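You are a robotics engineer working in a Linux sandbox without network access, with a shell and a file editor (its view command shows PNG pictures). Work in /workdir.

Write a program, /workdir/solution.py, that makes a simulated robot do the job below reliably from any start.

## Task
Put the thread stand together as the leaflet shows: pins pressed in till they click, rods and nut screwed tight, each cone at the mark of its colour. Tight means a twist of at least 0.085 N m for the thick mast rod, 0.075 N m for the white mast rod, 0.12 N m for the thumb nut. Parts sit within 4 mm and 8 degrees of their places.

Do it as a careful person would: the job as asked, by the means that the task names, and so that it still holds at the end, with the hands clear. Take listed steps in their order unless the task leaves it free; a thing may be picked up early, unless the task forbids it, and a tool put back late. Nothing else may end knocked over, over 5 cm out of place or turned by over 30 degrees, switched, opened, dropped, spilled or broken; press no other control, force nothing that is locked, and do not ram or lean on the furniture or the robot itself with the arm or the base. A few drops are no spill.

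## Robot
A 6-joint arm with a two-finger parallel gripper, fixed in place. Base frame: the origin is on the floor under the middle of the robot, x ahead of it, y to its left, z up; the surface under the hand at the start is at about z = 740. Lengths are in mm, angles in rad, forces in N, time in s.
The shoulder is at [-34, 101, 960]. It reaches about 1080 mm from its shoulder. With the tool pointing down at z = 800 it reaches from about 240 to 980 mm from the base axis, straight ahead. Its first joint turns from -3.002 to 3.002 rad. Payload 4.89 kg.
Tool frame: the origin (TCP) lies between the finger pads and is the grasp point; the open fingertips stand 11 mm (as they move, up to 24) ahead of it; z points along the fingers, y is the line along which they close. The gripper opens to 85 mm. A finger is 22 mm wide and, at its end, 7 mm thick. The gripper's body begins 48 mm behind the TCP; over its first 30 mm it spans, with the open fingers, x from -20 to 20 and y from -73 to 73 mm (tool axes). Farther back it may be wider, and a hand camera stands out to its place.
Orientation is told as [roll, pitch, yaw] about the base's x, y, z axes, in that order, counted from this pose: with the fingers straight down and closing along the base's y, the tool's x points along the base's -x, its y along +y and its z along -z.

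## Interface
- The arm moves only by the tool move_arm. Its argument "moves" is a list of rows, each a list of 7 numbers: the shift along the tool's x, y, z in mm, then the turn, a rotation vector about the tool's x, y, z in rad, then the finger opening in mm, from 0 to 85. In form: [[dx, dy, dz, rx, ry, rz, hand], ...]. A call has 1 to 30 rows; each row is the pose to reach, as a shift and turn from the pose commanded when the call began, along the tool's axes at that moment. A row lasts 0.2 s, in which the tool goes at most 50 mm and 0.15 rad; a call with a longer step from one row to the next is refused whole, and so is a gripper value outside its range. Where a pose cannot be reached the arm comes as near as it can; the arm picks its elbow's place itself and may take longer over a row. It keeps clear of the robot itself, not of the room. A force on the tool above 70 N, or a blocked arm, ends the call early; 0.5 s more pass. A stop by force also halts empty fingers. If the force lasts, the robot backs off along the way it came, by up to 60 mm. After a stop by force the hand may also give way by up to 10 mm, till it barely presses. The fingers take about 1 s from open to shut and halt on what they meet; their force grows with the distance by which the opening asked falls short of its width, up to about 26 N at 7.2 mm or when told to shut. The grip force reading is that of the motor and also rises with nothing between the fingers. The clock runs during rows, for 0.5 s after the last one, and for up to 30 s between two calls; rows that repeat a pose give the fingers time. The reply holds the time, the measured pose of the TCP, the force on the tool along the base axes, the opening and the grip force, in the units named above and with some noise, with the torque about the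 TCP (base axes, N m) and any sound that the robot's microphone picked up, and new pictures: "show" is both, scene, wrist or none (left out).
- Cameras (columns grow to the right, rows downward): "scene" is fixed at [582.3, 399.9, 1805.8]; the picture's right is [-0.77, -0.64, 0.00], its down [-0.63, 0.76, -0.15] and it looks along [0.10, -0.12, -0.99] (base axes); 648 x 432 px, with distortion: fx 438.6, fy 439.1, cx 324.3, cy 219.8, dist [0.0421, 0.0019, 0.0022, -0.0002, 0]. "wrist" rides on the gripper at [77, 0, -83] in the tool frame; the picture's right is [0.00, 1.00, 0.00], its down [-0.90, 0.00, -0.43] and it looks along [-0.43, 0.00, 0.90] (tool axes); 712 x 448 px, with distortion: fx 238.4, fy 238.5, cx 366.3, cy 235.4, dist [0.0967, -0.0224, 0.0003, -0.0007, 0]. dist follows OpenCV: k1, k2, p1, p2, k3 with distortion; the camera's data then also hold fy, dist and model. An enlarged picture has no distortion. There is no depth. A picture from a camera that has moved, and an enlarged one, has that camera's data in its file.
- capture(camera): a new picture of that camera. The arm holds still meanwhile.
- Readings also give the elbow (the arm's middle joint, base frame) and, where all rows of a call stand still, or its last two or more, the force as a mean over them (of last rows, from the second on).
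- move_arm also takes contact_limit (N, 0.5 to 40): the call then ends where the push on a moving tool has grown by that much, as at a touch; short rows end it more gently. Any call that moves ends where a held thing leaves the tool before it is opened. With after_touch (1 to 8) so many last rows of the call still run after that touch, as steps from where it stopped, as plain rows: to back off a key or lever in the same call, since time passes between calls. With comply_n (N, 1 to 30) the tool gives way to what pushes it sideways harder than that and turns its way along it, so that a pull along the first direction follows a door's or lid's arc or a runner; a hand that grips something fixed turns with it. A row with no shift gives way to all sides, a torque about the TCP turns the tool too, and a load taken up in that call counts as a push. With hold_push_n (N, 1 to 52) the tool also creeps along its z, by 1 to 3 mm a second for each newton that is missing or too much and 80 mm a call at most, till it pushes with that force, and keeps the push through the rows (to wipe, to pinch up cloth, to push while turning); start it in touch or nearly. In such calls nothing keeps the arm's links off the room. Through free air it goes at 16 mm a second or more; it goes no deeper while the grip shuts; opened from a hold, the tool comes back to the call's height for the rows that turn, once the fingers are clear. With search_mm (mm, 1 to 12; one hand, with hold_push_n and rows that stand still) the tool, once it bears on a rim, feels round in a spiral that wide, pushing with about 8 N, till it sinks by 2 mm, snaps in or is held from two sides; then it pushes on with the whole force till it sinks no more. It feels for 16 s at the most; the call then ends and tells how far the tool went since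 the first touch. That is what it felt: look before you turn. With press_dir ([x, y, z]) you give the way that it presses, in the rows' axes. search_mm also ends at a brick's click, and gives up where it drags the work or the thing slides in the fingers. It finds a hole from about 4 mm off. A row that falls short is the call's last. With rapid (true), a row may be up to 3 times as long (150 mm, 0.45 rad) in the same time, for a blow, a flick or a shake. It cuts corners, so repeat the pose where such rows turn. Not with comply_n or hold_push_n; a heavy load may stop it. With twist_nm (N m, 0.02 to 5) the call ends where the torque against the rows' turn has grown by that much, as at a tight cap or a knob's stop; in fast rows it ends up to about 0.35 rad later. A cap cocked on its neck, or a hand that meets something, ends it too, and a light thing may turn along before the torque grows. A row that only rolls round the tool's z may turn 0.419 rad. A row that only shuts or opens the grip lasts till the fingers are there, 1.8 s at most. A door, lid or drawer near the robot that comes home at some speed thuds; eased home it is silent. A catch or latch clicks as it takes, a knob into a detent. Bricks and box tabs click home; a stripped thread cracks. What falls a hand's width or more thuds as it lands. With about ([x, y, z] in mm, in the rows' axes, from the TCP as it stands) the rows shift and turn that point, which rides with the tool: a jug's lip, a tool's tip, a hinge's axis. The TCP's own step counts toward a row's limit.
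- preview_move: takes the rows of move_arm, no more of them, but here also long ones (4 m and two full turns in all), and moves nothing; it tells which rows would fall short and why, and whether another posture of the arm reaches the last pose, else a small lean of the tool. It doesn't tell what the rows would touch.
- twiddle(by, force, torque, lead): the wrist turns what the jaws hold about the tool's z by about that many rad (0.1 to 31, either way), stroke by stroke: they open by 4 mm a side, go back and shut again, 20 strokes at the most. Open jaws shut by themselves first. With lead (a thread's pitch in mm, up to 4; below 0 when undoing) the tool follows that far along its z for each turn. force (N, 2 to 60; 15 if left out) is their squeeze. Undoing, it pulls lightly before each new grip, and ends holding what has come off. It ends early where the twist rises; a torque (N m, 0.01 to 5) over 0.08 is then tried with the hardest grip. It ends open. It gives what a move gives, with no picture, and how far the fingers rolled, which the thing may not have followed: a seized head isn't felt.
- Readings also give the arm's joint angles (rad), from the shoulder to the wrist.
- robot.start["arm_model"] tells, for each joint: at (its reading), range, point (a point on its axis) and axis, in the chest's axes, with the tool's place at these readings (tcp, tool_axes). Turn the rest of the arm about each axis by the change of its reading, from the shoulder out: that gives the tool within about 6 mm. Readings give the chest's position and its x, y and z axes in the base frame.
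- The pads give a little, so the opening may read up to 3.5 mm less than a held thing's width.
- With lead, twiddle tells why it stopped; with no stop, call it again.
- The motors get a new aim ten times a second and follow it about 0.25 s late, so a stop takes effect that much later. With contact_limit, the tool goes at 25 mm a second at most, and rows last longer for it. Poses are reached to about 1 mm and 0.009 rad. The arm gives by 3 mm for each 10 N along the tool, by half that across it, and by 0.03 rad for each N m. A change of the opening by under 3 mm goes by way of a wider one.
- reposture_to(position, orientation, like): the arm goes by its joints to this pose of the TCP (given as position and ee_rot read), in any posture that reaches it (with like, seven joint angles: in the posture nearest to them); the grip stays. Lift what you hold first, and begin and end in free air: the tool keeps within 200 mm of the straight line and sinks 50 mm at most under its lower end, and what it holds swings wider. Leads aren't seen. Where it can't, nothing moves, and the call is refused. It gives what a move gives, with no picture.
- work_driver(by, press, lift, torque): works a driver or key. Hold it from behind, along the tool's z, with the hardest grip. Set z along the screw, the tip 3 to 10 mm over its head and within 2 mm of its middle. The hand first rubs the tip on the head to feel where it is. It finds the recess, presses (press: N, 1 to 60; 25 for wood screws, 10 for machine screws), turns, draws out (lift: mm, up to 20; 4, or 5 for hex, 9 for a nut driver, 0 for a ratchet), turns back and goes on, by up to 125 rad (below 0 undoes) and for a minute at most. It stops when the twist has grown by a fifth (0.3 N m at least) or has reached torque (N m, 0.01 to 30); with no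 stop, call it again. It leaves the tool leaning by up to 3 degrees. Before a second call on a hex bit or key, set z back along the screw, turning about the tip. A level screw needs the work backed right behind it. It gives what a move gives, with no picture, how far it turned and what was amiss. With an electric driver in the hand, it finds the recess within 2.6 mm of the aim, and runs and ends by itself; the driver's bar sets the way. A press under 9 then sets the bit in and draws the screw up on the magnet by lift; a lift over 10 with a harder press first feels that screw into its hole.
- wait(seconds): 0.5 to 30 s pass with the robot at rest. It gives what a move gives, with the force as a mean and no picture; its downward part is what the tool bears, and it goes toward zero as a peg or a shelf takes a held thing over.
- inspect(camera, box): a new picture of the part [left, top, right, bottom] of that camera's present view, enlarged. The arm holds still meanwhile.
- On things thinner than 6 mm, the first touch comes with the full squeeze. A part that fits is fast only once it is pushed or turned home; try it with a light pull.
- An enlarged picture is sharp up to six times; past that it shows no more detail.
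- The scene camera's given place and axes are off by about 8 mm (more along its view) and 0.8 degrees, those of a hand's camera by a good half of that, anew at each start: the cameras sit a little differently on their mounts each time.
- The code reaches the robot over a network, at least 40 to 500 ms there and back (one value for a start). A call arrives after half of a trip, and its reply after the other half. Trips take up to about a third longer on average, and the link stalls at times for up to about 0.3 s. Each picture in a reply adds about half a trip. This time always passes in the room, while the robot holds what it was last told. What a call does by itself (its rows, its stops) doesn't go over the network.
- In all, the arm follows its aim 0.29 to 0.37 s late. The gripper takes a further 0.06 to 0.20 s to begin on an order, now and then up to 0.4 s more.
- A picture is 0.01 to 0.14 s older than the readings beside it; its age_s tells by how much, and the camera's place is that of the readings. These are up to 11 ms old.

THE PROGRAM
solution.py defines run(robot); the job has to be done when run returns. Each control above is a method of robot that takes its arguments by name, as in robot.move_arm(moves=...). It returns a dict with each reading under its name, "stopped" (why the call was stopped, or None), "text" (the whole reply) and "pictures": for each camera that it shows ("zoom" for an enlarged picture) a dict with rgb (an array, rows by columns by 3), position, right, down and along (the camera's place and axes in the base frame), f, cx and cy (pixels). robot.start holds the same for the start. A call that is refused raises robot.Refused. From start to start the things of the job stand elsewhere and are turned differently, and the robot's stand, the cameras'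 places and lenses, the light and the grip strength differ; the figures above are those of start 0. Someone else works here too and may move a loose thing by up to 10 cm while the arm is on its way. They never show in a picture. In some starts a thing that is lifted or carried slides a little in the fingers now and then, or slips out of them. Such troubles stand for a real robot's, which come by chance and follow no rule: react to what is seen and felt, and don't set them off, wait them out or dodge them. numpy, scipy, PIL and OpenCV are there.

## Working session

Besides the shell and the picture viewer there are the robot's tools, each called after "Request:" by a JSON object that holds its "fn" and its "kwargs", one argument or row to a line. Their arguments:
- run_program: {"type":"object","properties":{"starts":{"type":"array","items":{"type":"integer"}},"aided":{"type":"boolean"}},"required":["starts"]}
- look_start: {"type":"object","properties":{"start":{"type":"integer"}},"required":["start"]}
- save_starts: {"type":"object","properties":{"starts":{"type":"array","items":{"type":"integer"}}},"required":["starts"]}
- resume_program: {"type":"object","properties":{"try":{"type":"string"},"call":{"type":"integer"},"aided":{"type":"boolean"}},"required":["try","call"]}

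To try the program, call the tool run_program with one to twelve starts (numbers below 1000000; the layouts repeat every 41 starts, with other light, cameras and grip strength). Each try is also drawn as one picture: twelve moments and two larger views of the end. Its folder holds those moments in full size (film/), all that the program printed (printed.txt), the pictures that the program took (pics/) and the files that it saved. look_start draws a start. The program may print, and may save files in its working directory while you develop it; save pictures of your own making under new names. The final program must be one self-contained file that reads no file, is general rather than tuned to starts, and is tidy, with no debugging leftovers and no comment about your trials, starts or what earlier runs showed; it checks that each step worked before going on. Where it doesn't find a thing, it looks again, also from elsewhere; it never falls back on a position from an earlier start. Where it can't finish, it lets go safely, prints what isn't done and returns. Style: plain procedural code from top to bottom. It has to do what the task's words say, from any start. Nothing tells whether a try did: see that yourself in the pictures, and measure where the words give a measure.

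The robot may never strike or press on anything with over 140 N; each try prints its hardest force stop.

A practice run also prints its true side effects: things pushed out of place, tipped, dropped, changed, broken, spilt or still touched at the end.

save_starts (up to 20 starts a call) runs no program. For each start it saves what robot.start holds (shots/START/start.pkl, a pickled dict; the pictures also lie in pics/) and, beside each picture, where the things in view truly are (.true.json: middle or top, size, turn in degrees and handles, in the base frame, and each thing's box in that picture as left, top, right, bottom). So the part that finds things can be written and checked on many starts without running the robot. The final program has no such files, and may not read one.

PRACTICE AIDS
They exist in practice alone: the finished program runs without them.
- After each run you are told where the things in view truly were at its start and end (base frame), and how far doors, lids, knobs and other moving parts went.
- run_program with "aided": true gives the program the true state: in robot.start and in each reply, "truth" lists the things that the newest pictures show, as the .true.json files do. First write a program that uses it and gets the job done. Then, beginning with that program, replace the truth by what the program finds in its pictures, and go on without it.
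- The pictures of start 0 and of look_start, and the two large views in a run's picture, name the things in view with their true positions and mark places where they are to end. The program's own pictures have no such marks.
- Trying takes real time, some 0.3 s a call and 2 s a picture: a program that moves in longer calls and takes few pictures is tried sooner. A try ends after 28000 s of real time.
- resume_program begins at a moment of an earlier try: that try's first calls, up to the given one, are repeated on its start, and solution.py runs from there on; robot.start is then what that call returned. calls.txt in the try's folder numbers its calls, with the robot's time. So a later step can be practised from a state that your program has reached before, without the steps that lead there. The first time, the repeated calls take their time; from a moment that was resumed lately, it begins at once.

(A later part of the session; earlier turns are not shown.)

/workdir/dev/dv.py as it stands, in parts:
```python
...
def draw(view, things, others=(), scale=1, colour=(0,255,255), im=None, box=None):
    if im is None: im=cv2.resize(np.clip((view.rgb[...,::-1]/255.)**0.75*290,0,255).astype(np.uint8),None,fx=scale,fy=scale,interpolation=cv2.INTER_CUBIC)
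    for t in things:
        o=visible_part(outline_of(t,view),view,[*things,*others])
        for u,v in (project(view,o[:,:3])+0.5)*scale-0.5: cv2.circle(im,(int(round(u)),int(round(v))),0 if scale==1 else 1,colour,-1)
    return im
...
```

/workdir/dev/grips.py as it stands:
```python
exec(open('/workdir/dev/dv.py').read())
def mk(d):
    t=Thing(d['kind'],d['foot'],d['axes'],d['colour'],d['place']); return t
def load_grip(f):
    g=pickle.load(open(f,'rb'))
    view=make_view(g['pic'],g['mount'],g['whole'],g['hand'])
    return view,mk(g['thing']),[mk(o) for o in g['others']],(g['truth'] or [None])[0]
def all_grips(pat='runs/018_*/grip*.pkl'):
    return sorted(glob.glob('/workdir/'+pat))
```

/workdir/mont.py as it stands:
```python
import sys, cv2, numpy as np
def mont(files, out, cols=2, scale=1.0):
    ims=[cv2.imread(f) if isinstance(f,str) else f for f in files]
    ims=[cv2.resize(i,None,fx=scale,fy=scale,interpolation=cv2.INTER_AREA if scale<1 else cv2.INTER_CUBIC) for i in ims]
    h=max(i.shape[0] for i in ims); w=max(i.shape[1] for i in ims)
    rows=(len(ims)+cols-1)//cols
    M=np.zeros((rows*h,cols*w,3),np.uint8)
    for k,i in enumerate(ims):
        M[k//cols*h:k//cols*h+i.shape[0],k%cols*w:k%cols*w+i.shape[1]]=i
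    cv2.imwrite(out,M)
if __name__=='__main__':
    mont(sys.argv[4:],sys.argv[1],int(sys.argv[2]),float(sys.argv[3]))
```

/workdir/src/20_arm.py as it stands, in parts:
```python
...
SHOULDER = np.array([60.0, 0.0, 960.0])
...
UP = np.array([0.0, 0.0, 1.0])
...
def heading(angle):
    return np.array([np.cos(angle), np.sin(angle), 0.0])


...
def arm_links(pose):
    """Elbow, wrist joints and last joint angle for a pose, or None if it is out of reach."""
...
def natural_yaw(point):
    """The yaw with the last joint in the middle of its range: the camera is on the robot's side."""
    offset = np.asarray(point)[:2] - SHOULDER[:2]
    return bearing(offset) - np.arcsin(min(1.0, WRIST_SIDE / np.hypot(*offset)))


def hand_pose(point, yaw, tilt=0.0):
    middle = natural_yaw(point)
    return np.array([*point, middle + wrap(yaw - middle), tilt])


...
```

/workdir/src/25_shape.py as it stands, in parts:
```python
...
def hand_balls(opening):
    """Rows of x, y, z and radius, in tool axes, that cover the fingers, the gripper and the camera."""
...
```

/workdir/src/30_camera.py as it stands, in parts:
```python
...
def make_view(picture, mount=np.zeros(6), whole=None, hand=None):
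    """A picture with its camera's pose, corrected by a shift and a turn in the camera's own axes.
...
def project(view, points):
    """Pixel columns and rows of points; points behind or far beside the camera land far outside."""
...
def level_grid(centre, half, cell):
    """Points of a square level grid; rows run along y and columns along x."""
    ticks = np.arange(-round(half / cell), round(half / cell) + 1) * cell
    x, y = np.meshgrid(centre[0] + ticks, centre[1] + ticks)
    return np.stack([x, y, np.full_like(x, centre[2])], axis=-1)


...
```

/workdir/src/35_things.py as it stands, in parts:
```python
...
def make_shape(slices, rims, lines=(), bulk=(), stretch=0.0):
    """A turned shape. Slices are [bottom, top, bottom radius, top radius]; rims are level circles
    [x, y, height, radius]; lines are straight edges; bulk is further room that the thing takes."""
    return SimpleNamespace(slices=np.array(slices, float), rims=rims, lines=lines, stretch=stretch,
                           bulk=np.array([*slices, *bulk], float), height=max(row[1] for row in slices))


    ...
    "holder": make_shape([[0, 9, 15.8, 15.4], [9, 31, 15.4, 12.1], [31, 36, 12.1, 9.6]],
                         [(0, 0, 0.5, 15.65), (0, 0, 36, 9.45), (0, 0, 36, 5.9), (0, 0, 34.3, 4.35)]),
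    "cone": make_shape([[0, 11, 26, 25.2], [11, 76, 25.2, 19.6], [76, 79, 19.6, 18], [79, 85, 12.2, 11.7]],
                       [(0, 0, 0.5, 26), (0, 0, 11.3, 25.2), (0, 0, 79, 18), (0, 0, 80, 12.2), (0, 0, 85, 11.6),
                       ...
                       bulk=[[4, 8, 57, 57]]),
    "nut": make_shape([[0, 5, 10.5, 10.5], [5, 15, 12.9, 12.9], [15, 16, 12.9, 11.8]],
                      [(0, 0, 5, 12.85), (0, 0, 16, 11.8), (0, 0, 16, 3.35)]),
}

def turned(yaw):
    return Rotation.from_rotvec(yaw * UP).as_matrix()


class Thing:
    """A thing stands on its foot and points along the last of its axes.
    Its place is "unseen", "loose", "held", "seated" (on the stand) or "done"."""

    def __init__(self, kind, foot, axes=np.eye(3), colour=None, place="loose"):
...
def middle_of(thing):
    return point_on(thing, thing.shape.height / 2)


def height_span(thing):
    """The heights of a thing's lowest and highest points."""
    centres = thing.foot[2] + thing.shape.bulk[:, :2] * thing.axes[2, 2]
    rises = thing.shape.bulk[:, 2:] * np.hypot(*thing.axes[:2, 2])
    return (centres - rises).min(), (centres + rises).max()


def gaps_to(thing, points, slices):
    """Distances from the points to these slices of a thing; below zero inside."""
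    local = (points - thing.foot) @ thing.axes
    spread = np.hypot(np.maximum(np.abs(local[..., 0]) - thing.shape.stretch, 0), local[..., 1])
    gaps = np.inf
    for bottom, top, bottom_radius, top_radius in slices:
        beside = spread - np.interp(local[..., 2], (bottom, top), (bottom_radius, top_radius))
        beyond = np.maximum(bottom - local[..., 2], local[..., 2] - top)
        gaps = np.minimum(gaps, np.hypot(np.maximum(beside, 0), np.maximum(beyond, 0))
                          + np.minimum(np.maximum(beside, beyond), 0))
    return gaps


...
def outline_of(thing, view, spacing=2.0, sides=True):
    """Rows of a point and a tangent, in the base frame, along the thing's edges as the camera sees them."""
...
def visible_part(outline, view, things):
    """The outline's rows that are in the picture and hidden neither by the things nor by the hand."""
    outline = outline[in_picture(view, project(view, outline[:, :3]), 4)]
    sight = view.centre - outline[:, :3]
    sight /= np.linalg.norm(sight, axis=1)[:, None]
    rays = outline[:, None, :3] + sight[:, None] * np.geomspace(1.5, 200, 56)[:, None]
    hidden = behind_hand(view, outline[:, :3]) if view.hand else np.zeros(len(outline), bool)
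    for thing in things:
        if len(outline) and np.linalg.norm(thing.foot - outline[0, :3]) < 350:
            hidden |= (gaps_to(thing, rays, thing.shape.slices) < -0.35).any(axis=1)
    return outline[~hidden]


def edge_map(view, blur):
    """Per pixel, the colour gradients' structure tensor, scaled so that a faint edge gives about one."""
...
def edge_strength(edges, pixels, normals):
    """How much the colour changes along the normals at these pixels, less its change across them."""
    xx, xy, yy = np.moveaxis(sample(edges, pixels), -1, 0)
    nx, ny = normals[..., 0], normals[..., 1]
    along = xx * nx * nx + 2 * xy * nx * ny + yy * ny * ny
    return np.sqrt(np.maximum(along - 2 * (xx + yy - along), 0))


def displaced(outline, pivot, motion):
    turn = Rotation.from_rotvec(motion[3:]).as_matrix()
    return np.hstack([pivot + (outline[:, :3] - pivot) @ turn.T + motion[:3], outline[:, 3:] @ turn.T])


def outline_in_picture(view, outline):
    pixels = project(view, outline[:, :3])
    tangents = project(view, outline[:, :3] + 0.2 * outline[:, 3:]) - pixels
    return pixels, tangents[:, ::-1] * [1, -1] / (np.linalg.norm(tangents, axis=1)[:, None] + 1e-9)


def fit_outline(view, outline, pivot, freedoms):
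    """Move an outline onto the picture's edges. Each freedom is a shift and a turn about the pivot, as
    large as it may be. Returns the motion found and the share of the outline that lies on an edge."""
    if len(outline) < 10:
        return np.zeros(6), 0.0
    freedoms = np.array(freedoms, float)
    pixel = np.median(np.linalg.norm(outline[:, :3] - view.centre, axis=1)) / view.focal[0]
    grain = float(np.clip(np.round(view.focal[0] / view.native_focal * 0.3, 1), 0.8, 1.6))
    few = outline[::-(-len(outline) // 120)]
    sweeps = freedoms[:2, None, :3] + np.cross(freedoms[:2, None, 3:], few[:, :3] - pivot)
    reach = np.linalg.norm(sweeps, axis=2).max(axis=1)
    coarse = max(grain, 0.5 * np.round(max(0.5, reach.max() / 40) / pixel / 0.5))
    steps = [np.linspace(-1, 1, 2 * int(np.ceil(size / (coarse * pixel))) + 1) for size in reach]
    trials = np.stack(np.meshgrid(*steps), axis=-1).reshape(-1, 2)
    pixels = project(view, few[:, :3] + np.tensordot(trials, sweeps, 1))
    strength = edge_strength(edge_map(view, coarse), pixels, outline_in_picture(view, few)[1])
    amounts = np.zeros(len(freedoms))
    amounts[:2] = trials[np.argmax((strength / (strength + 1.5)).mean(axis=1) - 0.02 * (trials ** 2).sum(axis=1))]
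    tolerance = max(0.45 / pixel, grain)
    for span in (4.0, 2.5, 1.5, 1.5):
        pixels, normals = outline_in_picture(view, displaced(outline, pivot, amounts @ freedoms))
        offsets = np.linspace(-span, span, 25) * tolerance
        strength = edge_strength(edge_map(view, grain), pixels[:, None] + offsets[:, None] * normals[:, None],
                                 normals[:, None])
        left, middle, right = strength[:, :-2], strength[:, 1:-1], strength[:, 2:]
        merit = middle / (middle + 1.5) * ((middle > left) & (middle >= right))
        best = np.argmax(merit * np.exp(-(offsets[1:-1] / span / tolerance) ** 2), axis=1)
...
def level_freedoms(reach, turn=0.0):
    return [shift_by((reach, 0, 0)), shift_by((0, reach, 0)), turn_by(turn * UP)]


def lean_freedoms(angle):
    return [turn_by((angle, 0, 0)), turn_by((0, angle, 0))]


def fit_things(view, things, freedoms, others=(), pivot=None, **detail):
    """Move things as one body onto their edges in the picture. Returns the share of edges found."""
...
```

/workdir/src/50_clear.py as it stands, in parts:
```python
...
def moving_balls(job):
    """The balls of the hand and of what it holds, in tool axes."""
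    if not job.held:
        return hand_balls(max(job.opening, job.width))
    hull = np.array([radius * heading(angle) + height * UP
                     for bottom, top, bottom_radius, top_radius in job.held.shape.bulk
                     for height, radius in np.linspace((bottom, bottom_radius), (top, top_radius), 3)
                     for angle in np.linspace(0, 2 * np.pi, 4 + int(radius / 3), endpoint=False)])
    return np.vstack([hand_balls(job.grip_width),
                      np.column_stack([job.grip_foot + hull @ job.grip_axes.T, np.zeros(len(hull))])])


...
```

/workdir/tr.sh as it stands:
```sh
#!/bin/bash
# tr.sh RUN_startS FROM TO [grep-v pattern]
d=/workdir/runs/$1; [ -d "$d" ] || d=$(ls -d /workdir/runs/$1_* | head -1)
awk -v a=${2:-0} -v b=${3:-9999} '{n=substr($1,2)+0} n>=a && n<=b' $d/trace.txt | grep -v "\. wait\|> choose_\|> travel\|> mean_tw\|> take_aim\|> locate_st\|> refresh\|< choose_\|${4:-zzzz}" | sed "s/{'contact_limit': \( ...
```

View /workdir/tmp/a.png

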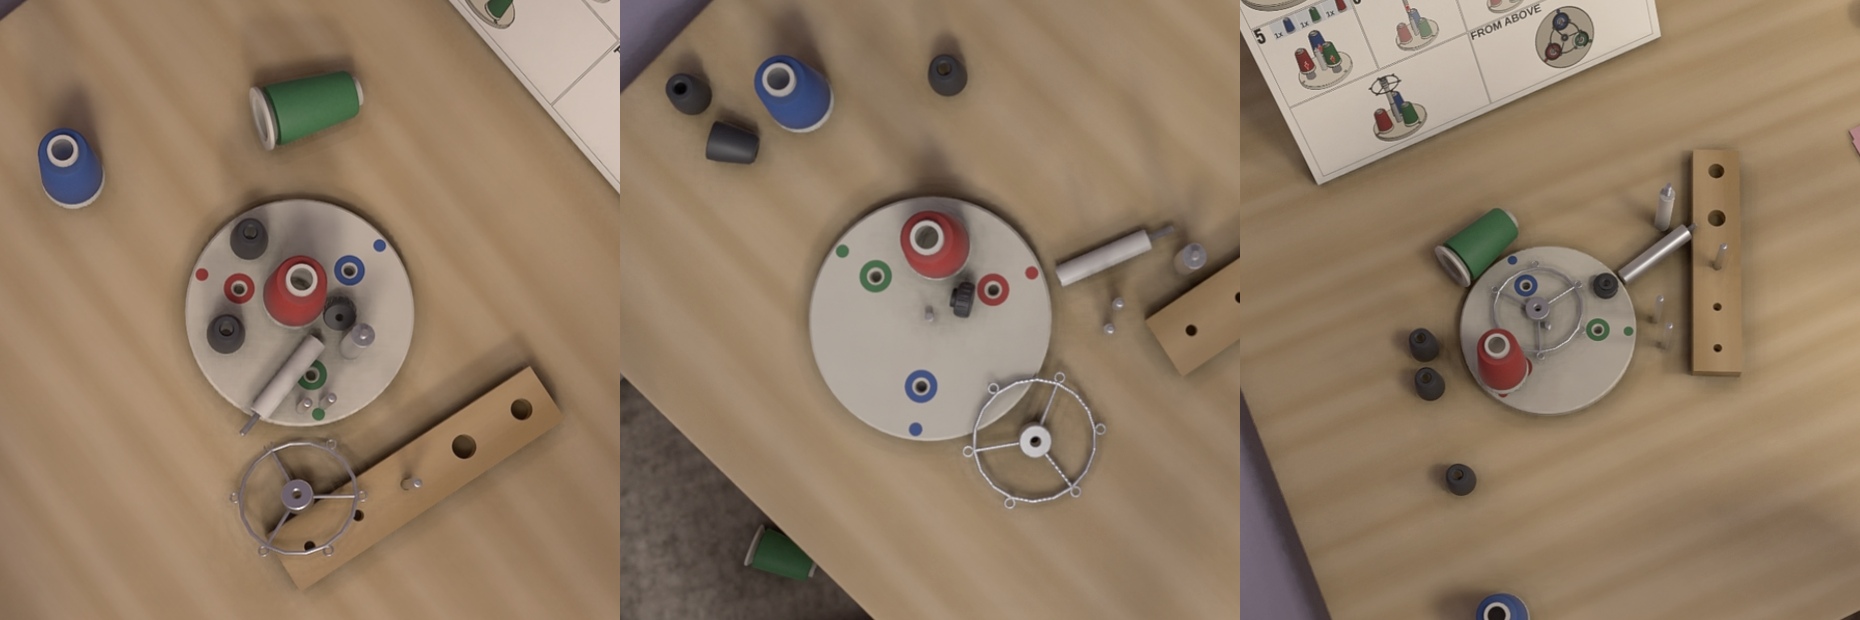

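```bash
cd /workdir && ./tr.sh 020_start8 215 219 | tail -9; cat > dev/drops_lib.py <<'EOF'
exec(open('/workdir/dev/grips.py').read())
def load_drop(f):
    d=pickle.load(open(f,'rb'))
    views=[make_view(p,d['mount'],d['whole'],h) for p,h in d['views']]
    for v in views: v.wood=d['wood']
    return d,views,[mk(t) for t in d['things']]
EOF
python3 - <<'EOF'
exec(open('/workdir/dev/drops_lib.py').read())
ims=[]
for f in ('8/drop04','9/drop04','8/drop02','7/drop08','8/drop06','7/drop09'):
    d,views,things=load_drop(f'runs/020_start{f}.pkl')
    for v in views[1:]:
        c=project(v,np.array(d['truth']['centre'])); im=np.clip((v.rgb[...,::-1]/255.)**0.55*350,0,255).astype(np.uint8)
        s=2 if d['name'] in('nut','holder') else 1
        ims.append(cv2.resize(cv2.getRectSubPix(im,(400//s,340//s),(float(c[0]),float(c[1]))),(400,340),interpolation=cv2.INTER_CUBIC))
mont(ims,'tmp/a.png',4)
EOF
```

```text
[215] m 11 p=[580.2 -249.8 920.1] F=[-1.1 0.4 -0.9] w=43.2 
[216] m 6 L6 p=[580.8 -251.1 907.9] F=[0.3 0.1 1.7] w=43.2 TOUCH r5
[217] m 4 L6 p=[580.2 -250.9 907.6] F=[-0.2 -0.5 -0.7] w=43.2 TOUCH r3
[218] m 3 L6 p=[580.0 -250.8 907.4] F=[-0.8 0.6 0.6] w=43.2 TOUCH r3
[219] m 3 L6 p=[580.1 -250.8 907.4] F=[0.4 -0.3 0.4] w=43.2 TOUCH r2
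[219] ! travel the hand met something on its way
[219] NOTE green cone the hand met something on its way
```

View /workdir/tmp/a.png

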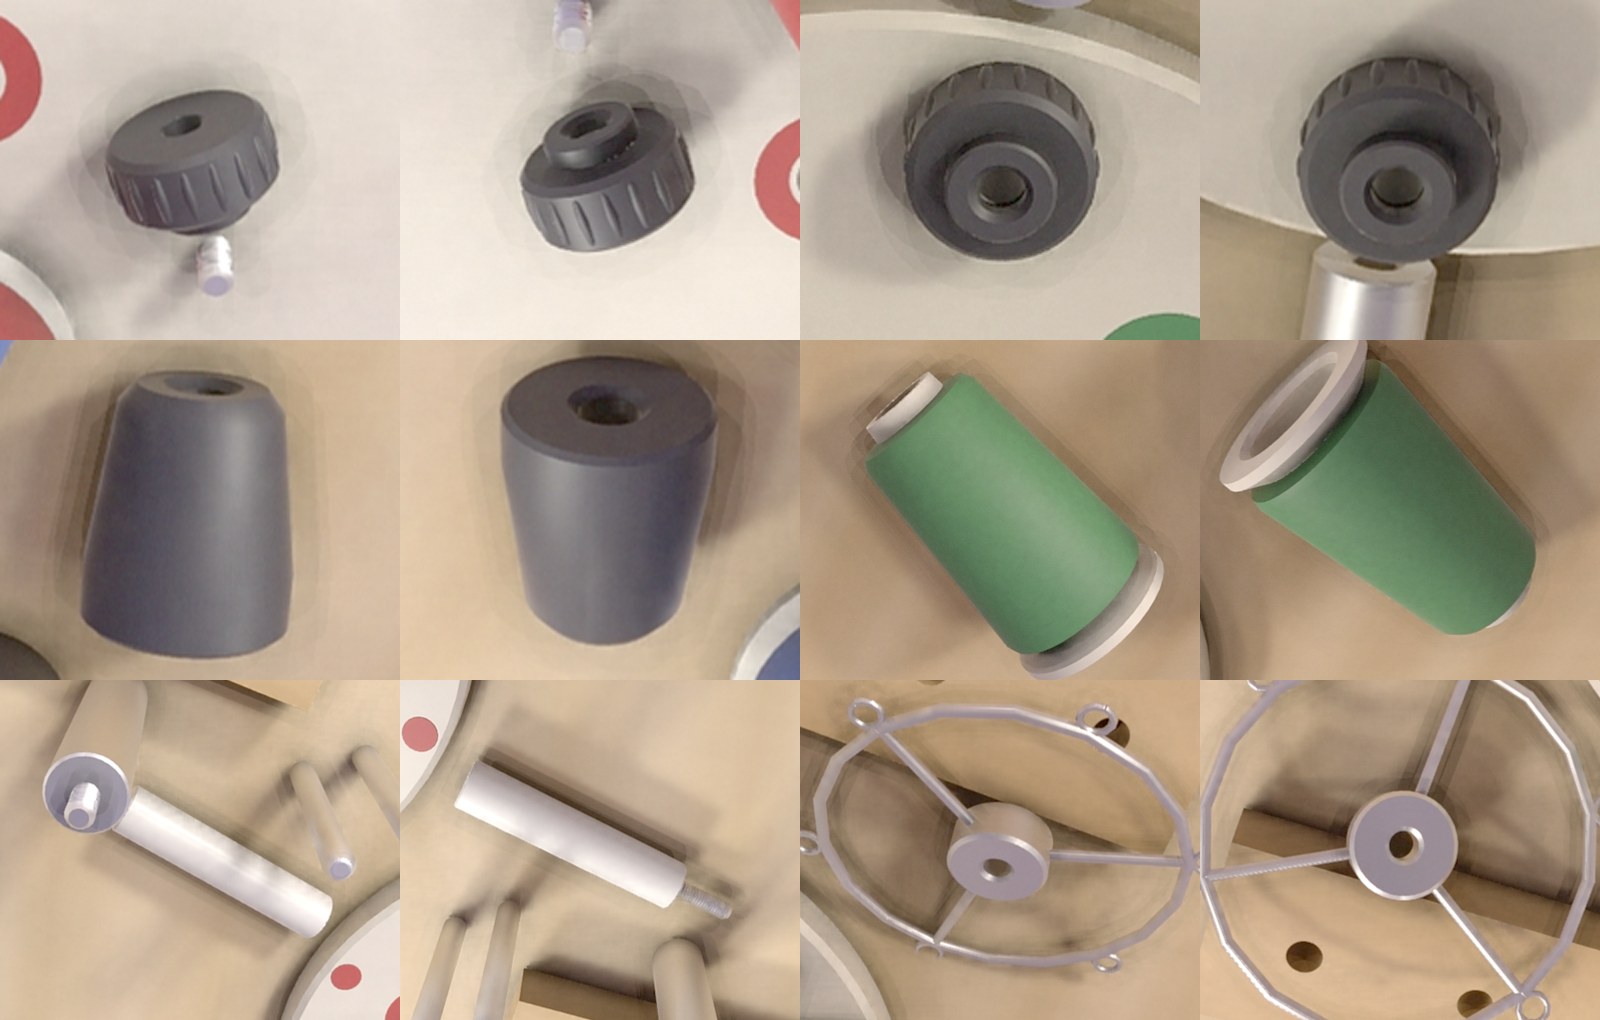

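```bash
cd /workdir && python3 - <<'EOF'
def sub(f,a,b):
    s=open(f).read(); assert s.count(a)==1,(f,a,s.count(a)); open(f,'w').write(s.replace(a,b))
f='src/35_things.py'
sub(f,'''make_shape([[0, 5, 10.5, 10.5], [5, 15, 12.9, 12.9], [15, 16, 12.9, 11.8]],
                      [(0, 0, 5, 12.85), (0, 0, 16, 11.8), (0, 0, 16, 3.35)]),''',
'''make_shape([[0, 4.5, 7.5, 7.5], [4.5, 15, 12.9, 12.9], [15, 16, 12.9, 11.8]],
                      [(0, 0, 0, 3.9), (0, 0, 0.3, 7.3), (0, 0, 5, 12.85), (0, 0, 16, 11.8), (0, 0, 16, 3.35)]),''')
sub(f,'''[(0, 0, 0.5, 15.65), (0, 0, 36, 9.45), (0, 0, 36, 5.9), (0, 0, 34.3, 4.35)]),''',
'''[(0, 0, 0, 5.9), (0, 0, 0.5, 15.65), (0, 0, 36, 9.45), (0, 0, 36, 5.9),
                          (0, 0, 34.3, 4.35)]),''')
sub(f,'''make_shape([[0, 11, 26, 25.2], [11, 76, 25.2, 19.6], [76, 79, 19.6, 18], [79, 85, 12.2, 11.7]],''',
'''make_shape([[0, 3, 26, 26], [3, 11, 21, 21], [11, 76, 25.2, 19.6], [76, 79, 19.6, 18],
                        [79, 85, 12.2, 11.7]],''')
sub(f,'''def turned(yaw):
    return Rotation.from_rotvec(yaw * UP).as_matrix()
''','''def turned(yaw):
    return Rotation.from_rotvec(yaw * UP).as_matrix()


def leaning(yaw, lean):
    """Axes that lean from the upright toward a heading."""
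    return Rotation.from_rotvec(lean * heading(yaw + np.pi / 2)).as_matrix()
''')
sub(f,'''def gaps_to(thing, points, slices):''','''def hull_of(thing, slices):
    """Points on the surface of these slices of a thing."""
    return thing.foot + np.array([
        radius * heading(angle) + height * UP for bottom, top, bottom_radius, top_radius in slices
        for height, radius in np.linspace((bottom, bottom_radius), (top, top_radius), 3)
        for angle in np.linspace(0, 2 * np.pi, 4 + int(radius / 3), endpoint=False)]) @ thing.axes.T


def gaps_to(thing, points, slices):''')
sub(f,'''def fit_outline(view, outline, pivot, freedoms):''','''def edge_scores(view, outline, pivot, motions, blur):
    """For each of many small motions about the pivot, how much of the outline then lies on edges."""
    few = outline[::-(-len(outline) // 120)]
    sweeps = np.eye(6)[:, None, :3] + np.cross(np.eye(6)[:, None, 3:], few[:, :3] - pivot)
    strength = edge_strength(edge_map(view, blur), project(view, few[:, :3] + np.tensordot(motions, sweeps, 1)),
                             outline_in_picture(view, few)[1])
    return (strength / (strength + 1.5)).mean(axis=1)


def fit_outline(view, outline, pivot, freedoms):''')
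sub(f,'''    few = outline[::-(-len(outline) // 120)]
    sweeps = freedoms[:2, None, :3] + np.cross(freedoms[:2, None, 3:], few[:, :3] - pivot)
    reach =''','''    sweeps = freedoms[:2, None, :3] + np.cross(freedoms[:2, None, 3:], outline[:, :3] - pivot)
    reach =''')
sub(f,'''    pixels = project(view, few[:, :3] + np.tensordot(trials, sweeps, 1))
    strength = edge_strength(edge_map(view, coarse), pixels, outline_in_picture(view, few)[1])
    amounts = np.zeros(len(freedoms))
    amounts[:2] = trials[np.argmax((strength / (strength + 1.5)).mean(axis=1) - 0.02 * (trials ** 2).sum(axis=1))]
''','''    scores = edge_scores(view, outline, pivot, trials @ freedoms[:2], coarse)
    amounts = np.zeros(len(freedoms))
    amounts[:2] = trials[np.argmax(scores - 0.02 * (trials ** 2).sum(axis=1))]
''')
sub(f,'''    turn = Rotation.from_rotvec(motion[3:]).as_matrix()
    for thing in things:
        thing.foot, thing.axes = pivot + turn @ (thing.foot - pivot) + motion[:3], turn @ thing.axes
    return quality
''','''    for thing in things:
        displace(thing, pivot, motion)
    return quality
''')
sub(f,'''def outline_in_picture(view, outline):''','''def displace(thing, pivot, motion):
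    turn = Rotation.from_rotvec(motion[3:]).as_matrix()
    thing.foot, thing.axes = pivot + turn @ (thing.foot - pivot) + motion[:3], turn @ thing.axes


def outline_in_picture(view, outline):''')
f='src/50_clear.py'
sub(f,'''    hull = np.array([radius * heading(angle) + height * UP
                     for bottom, top, bottom_radius, top_radius in job.held.shape.bulk
                     for height, radius in np.linspace((bottom, bottom_radius), (top, top_radius), 3)
                     for angle in np.linspace(0, 2 * np.pi, 4 + int(radius / 3), endpoint=False)])
    return np.vstack([hand_balls(job.grip_width),
                      np.column_stack([job.grip_foot + hull @ job.grip_axes.T, np.zeros(len(hull))])])
''','''    hull = hull_of(Thing(job.held.kind, job.grip_foot, job.grip_axes), job.held.shape.bulk)
    return np.vstack([hand_balls(job.grip_width), np.column_stack([hull, np.zeros(len(hull))])])
''')
EOF
cat > src/57_lost.py <<'EOF'
# ---------------------------------------------------------------- searching for a lost part

def lying_lean(kind):
    return np.pi / 2 + {"cone": 0.075, "holder": 0.145}.get(kind, 0.0)


def postures(kind):
    """The axes with which a part may come to rest."""
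    yaws = np.arange(48) * np.pi / 24
    if kind == "ring":
        leans = [np.eye(3), *(leaning(yaw, lean) for yaw in yaws[::6] for lean in (0.22, 0.45))]
        return [axes @ turned(yaw) for axes in leans for yaw in yaws[:16:2]]
    upended = [leaning(0, np.pi)] if kind in ("cone", "holder", "nut") else []
    return [np.eye(3), *upended, *(leaning(yaw, lying_lean(kind)) for yaw in yaws)]


def set_on(thing, point):
    """Shift a thing till its middle is over the point and its lowest point as high."""
    thing.foot = thing.foot + point - [*middle_of(thing)[:2], height_span(thing)[0]]
    return thing


def is_free_for(thing, middles, others):
    """Which places for a thing's middle no other thing takes; a pin or a stud may pass through a part."""
    return np.all([gaps_to(other, middles, other.shape.slices) > (3 if other.kind == thing.kind else -4.5)
                   for other in others], axis=0)


def joint_scores(views, thing, others, motions, blur):
    """How well a thing would fit all the pictures after each motion; what is hidden counts as a poor fit."""
    scores, middle = 0.0, middle_of(thing)
    for view in views:
        outline = visible_part(outline_of(thing, view), view, [thing])
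        shown = visible_part(outline, view, others) if others else outline
        if len(shown) > 5:
            pixels = max(0.8, 0.5 * np.round(blur * view.focal[0] / np.linalg.norm(middle - view.centre) / 0.5))
            scores += edge_scores(view, shown, middle, motions, pixels) * min(1, 0.3 + len(shown) / len(outline))
    return scores / len(views) + np.zeros(len(motions))


def settle(views, thing, others):
    """Move a thing freely till it fits all the pictures. Returns the share of its edges then found."""
    dice = np.random.default_rng(0)
    arms = np.array([1, 1, 1, *[max(thing.shape.height / 2, thing.shape.bulk[:, 2].max())] * 3])
    for size in np.geomspace(4.0, 0.25, 14):
        motions = dice.normal(size=(500, 6)) * np.linspace(0, 1.2, 500)[:, None] * size / arms
        scores = joint_scores(views, thing, others, motions, 0.4 * size)
        displace(thing, middle_of(thing), motions[np.argsort(scores)[-4:]].mean(axis=0))
    return np.mean([fit_things(view, [copy(thing)], level_freedoms(1.0) + lean_freedoms(0.01), others) for view in views])


def best_posture(views, thing, others, places):
    """The part as it best fits the pictures, resting in any way near one of the places, and how well."""
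    shifts = level_grid((0, 0, 0), 27, 1.5).reshape(-1, 3)
    guesses = []
    for place in places:
        for axes in postures(thing.kind):
            guess = set_on(Thing(thing.kind, place, axes, thing.colour), place)
            scores = joint_scores(views, guess, (), np.hstack([shifts, 0 * shifts]), 1.2)
            scores *= is_free_for(guess, middle_of(guess) + shifts, others)
            guess.foot = guess.foot + shifts[np.argmax(scores)]
            guesses.append((scores.max(), guess))
    guesses = [guess for _, guess in sorted(guesses, key=lambda pair: -pair[0])]
    unlike = [guess for rank, guess in enumerate(guesses[:60]) if not any(
        np.linalg.norm(middle_of(guess) - middle_of(better)) < 6 and np.trace(guess.axes.T @ better.axes) > 2.9
        for better in guesses[:rank])]
    fits = [(settle(views, guess, others) * is_free_for(guess, middle_of(guess), others), guess) for guess in unlike[:8]]
    return max(fits, key=lambda fit: fit[0])
EOF
cat > dev/t_lost.py <<'EOF'
exec(open('/workdir/dev/drops_lib.py').read())
rng=np.random.default_rng(1); ims=[]
for f in sorted(glob.glob(sys.argv[1])):
    d,views,things=load_drop(f); tr=d['truth']
    if tr is None or len(views)<3: continue
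    if len(sys.argv)>2 and d['name'].split()[-1] not in sys.argv[2]: continue
    kind='cone' if 'cone' in d['name'] else d['name']
    c=np.array(tr['centre']); spot=c+[*rng.uniform(-15,15,2),0]
    t0=time.time()
    q,t=best_posture(views[1:],Thing(kind,c),things,[np.array([*spot[:2],d['table']+h]) for h in (0,16)])
    print(f[-19:],d['name'],f"q={q:.2f} err",c-middle_of(t),'lean %.0f'%np.degrees(np.arccos(t.axes[2,2])),tr['tilt'],f"{time.time()-t0:.0f}s",flush=True)
    if np.linalg.norm(c-middle_of(t))>2.5 or q<0.6:
        ims+=[cv2.resize(draw(v,[t],things),None,fx=0.55,fy=0.55,interpolation=cv2.INTER_AREA) for v in views[1:]]
if ims: mont(ims[:16],'tmp/a.png',4)
EOF
python3 dev/t_lost.py 'runs/020_*/drop*.pkl'
```

```text
0_start7/drop00.pkl pin q=0.93 err [ 0.38 -0.01  0.34] lean 1 0 5s
0_start7/drop01.pkl thick rod q=0.94 err [-0.24 -1.28  0.12] lean 1 0 5s
0_start7/drop02.pkl holder q=0.90 err [-0.19 -1.21  0.47] lean 0 0 5s
0_start7/drop03.pkl red cone q=0.96 err [ 0.57 -1.36 -0.19] lean 0 0 7s
0_start7/drop04.pkl nut q=0.57 err [-0.02 -0.08 -0.14] lean 3 0 5s
0_start7/drop05.pkl pin q=0.90 err [-14.16   9.67   0.31] lean 1 0 4s
0_start7/drop06.pkl white rod q=0.87 err [-0.09 -1.17  0.15] lean 90 91 4s
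0_start7/drop07.pkl holder q=0.92 err [-0.33 -1.18  0.5 ] lean 0 0 5s
0_start7/drop08.pkl green cone q=0.85 err [ 0.26 -0.84  0.23] lean 94 94 7s
0_start7/drop09.pkl ring q=0.77 err [-0.14 -0.98  0.96] lean 23 24 10s
0_start8/drop00.pkl pin q=0.96 err [-0.61  0.8  -0.23] lean 0 0 4s
0_start8/drop01.pkl thick rod q=0.90 err [-0.28  0.12 -0.3 ] lean 0 0 5s
0_start8/drop02.pkl holder q=0.86 err [-0.72  0.8   0.68] lean 98 98 4s
0_start8/drop03.pkl red cone q=0.97 err [-0.14  0.39 -0.53] lean 0 0 6s
0_start8/drop04.pkl nut q=0.89 err [-0.58  0.19  0.48] lean 90 90 5s
0_start8/drop05.pkl pin q=0.95 err [-0.48  0.68 -0.21] lean 0 0 4s
0_start8/drop06.pkl white rod q=0.90 err [  4.02 -19.67   0.09] lean 90 90 4s
0_start8/drop07.pkl holder q=0.87 err [-0.27  0.14 -0.15] lean 0 0 4s
0_start8/drop09.pkl ring q=0.73 err [-0.13  0.02  0.95] lean 10 11 8s
0_start9/drop00.pkl pin q=0.90 err [-0.41  1.33 -0.49] lean 2 0 3s
0_start9/drop01.pkl thick rod q=0.93 err [ 0.07 -0.32 -0.22] lean 0 0 4s
0_start9/drop02.pkl holder q=0.86 err [-0.44 -0.83 -0.47] lean 0 0 5s
0_start9/drop03.pkl red cone q=0.97 err [ 0.15 -0.94 -0.05] lean 0 0 7s
0_start9/drop04.pkl nut q=0.92 err [ 0.06 -0.06  0.63] lean 177 180 4s
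0_start9/drop05.pkl pin q=0.90 err [-0.3   1.22 -0.48] lean 2 0 3s
0_start9/drop06.pkl white rod q=0.88 err [-0.31  0.22  0.38] lean 0 0 3s
0_start9/drop07.pkl holder q=0.89 err [-0.21 -0.7  -0.15] lean 0 0 4s
0_start9/drop08.pkl green cone q=0.87 err [-0.2  -0.3   0.88] lean 94 94 5s
0_start9/drop09.pkl ring q=0.71 err [-0.33 -0.88  0.84] lean 2 0 9s
```

```bash
cd /workdir && ls src && python3 - <<'EOF'
exec(open('/workdir/dev/drops_lib.py').read())
d,views,things=load_drop('runs/020_start8/drop06.pkl'); tr=d['truth']; c=np.array(tr['centre'])
_settle=settle
def settle(v,t,o):
    q=_settle(v,t,o); print(round(q,2),c-middle_of(t),t.axes[:,2],round(float(joint_scores(v,t,o,np.zeros((1,6)),0.1)[0]),3)); return q
q,t=best_posture(views[1:],Thing('white rod',c),things,[np.array([c[0]+5,c[1]-8,d['table']+h]) for h in (0,16)])
mont([draw(v,[t],things) for v in views[1:]],'tmp/a.png',2)
EOF
```

```text
10_head.py
20_arm.py
25_shape.py
30_camera.py
35_things.py
40_calibrate.py
45_find.py
50_clear.py
55_look.py
57_lost.py
60_pick.py
70_fit.py
90_main.py
0.81 [-0.33  0.42 -0.15] [ 0.21 -0.98  0.02] 0.697
0.59 [ 0.29 -1.59  0.27] [-0.2   0.98 -0.  ] 0.531
0.89 [  3.97 -19.65   0.21] [-0.2   0.98 -0.01] 0.779
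0.45 [ -5.85  -5.66 -15.46] [ 0.17 -0.98 -0.07] 0.426
0.32 [-9.7  -8.59 -9.08] [-0.28  0.96 -0.01] 0.319
0.51 [ 3.07  1.41 -8.4 ] [-0.18  0.98 -0.06] 0.441
0.5 [-0.3  -2.24 -1.11] [-0.24  0.97 -0.08] 0.488
0.37 [-1.53  8.43 -4.01] [-0.1  -0.99 -0.03] 0.32
```

View /workdir/tmp/a.png

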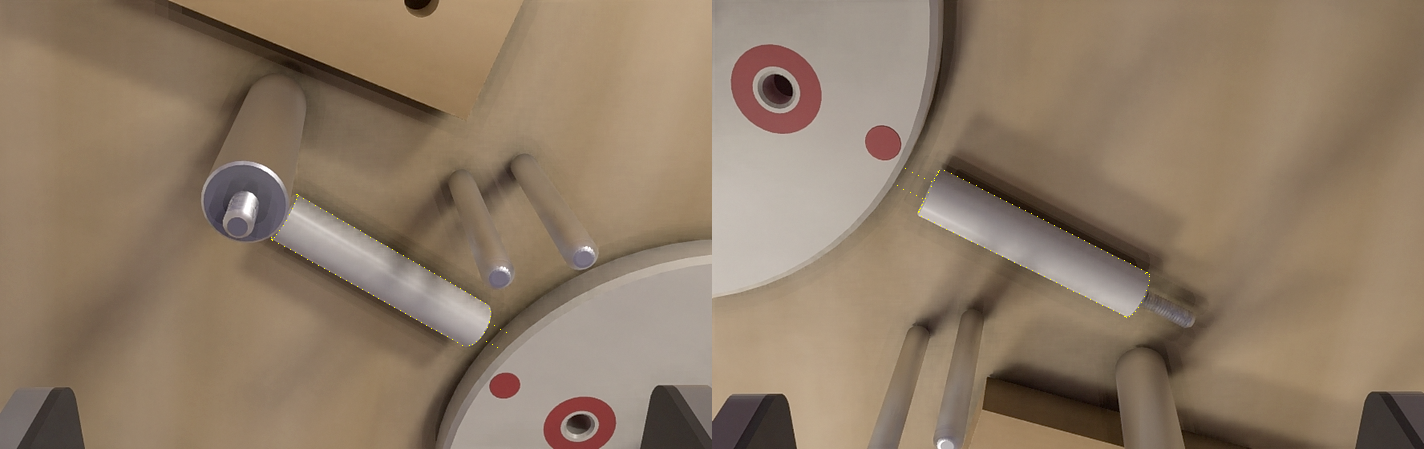

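```bash
cd /workdir && python3 - <<'EOF'
exec(open('/workdir/dev/dv.py').read())
for tilt in (-1.05,-0.9,0.52,-0.52):
    print('tilt',tilt,' yaw -180..180 by 15')
    for r in (400,500,600,700,800):
        p=SHOULDER+r*heading(0.4)
        print(r,''.join('#' if all(arm_links(hand_pose([p[0],p[1],z],natural_yaw(p)+y,tilt)) for z in (755,880)) else '.' for y in np.radians(np.arange(-180,181,15))))
EOF
```

```text
tilt -1.05  yaw -180..180 by 15
400 ....####################.
500 .#######################.
600 .#######################.
700 .#########......########.
800 .#######..........######.
tilt -0.9  yaw -180..180 by 15
400 ....####################.
500 .#######################.
600 .#######################.
700 .###########...#########.
800 .########........#######.
tilt 0.52  yaw -180..180 by 15
400 .#######################.
500 .#######################.
600 .#######################.
700 .#######################.
800 ....##################...
tilt -0.52  yaw -180..180 by 15
400 .#######################.
500 .#######################.
600 .#######################.
700 .#######################.
800 .#########......########.
```

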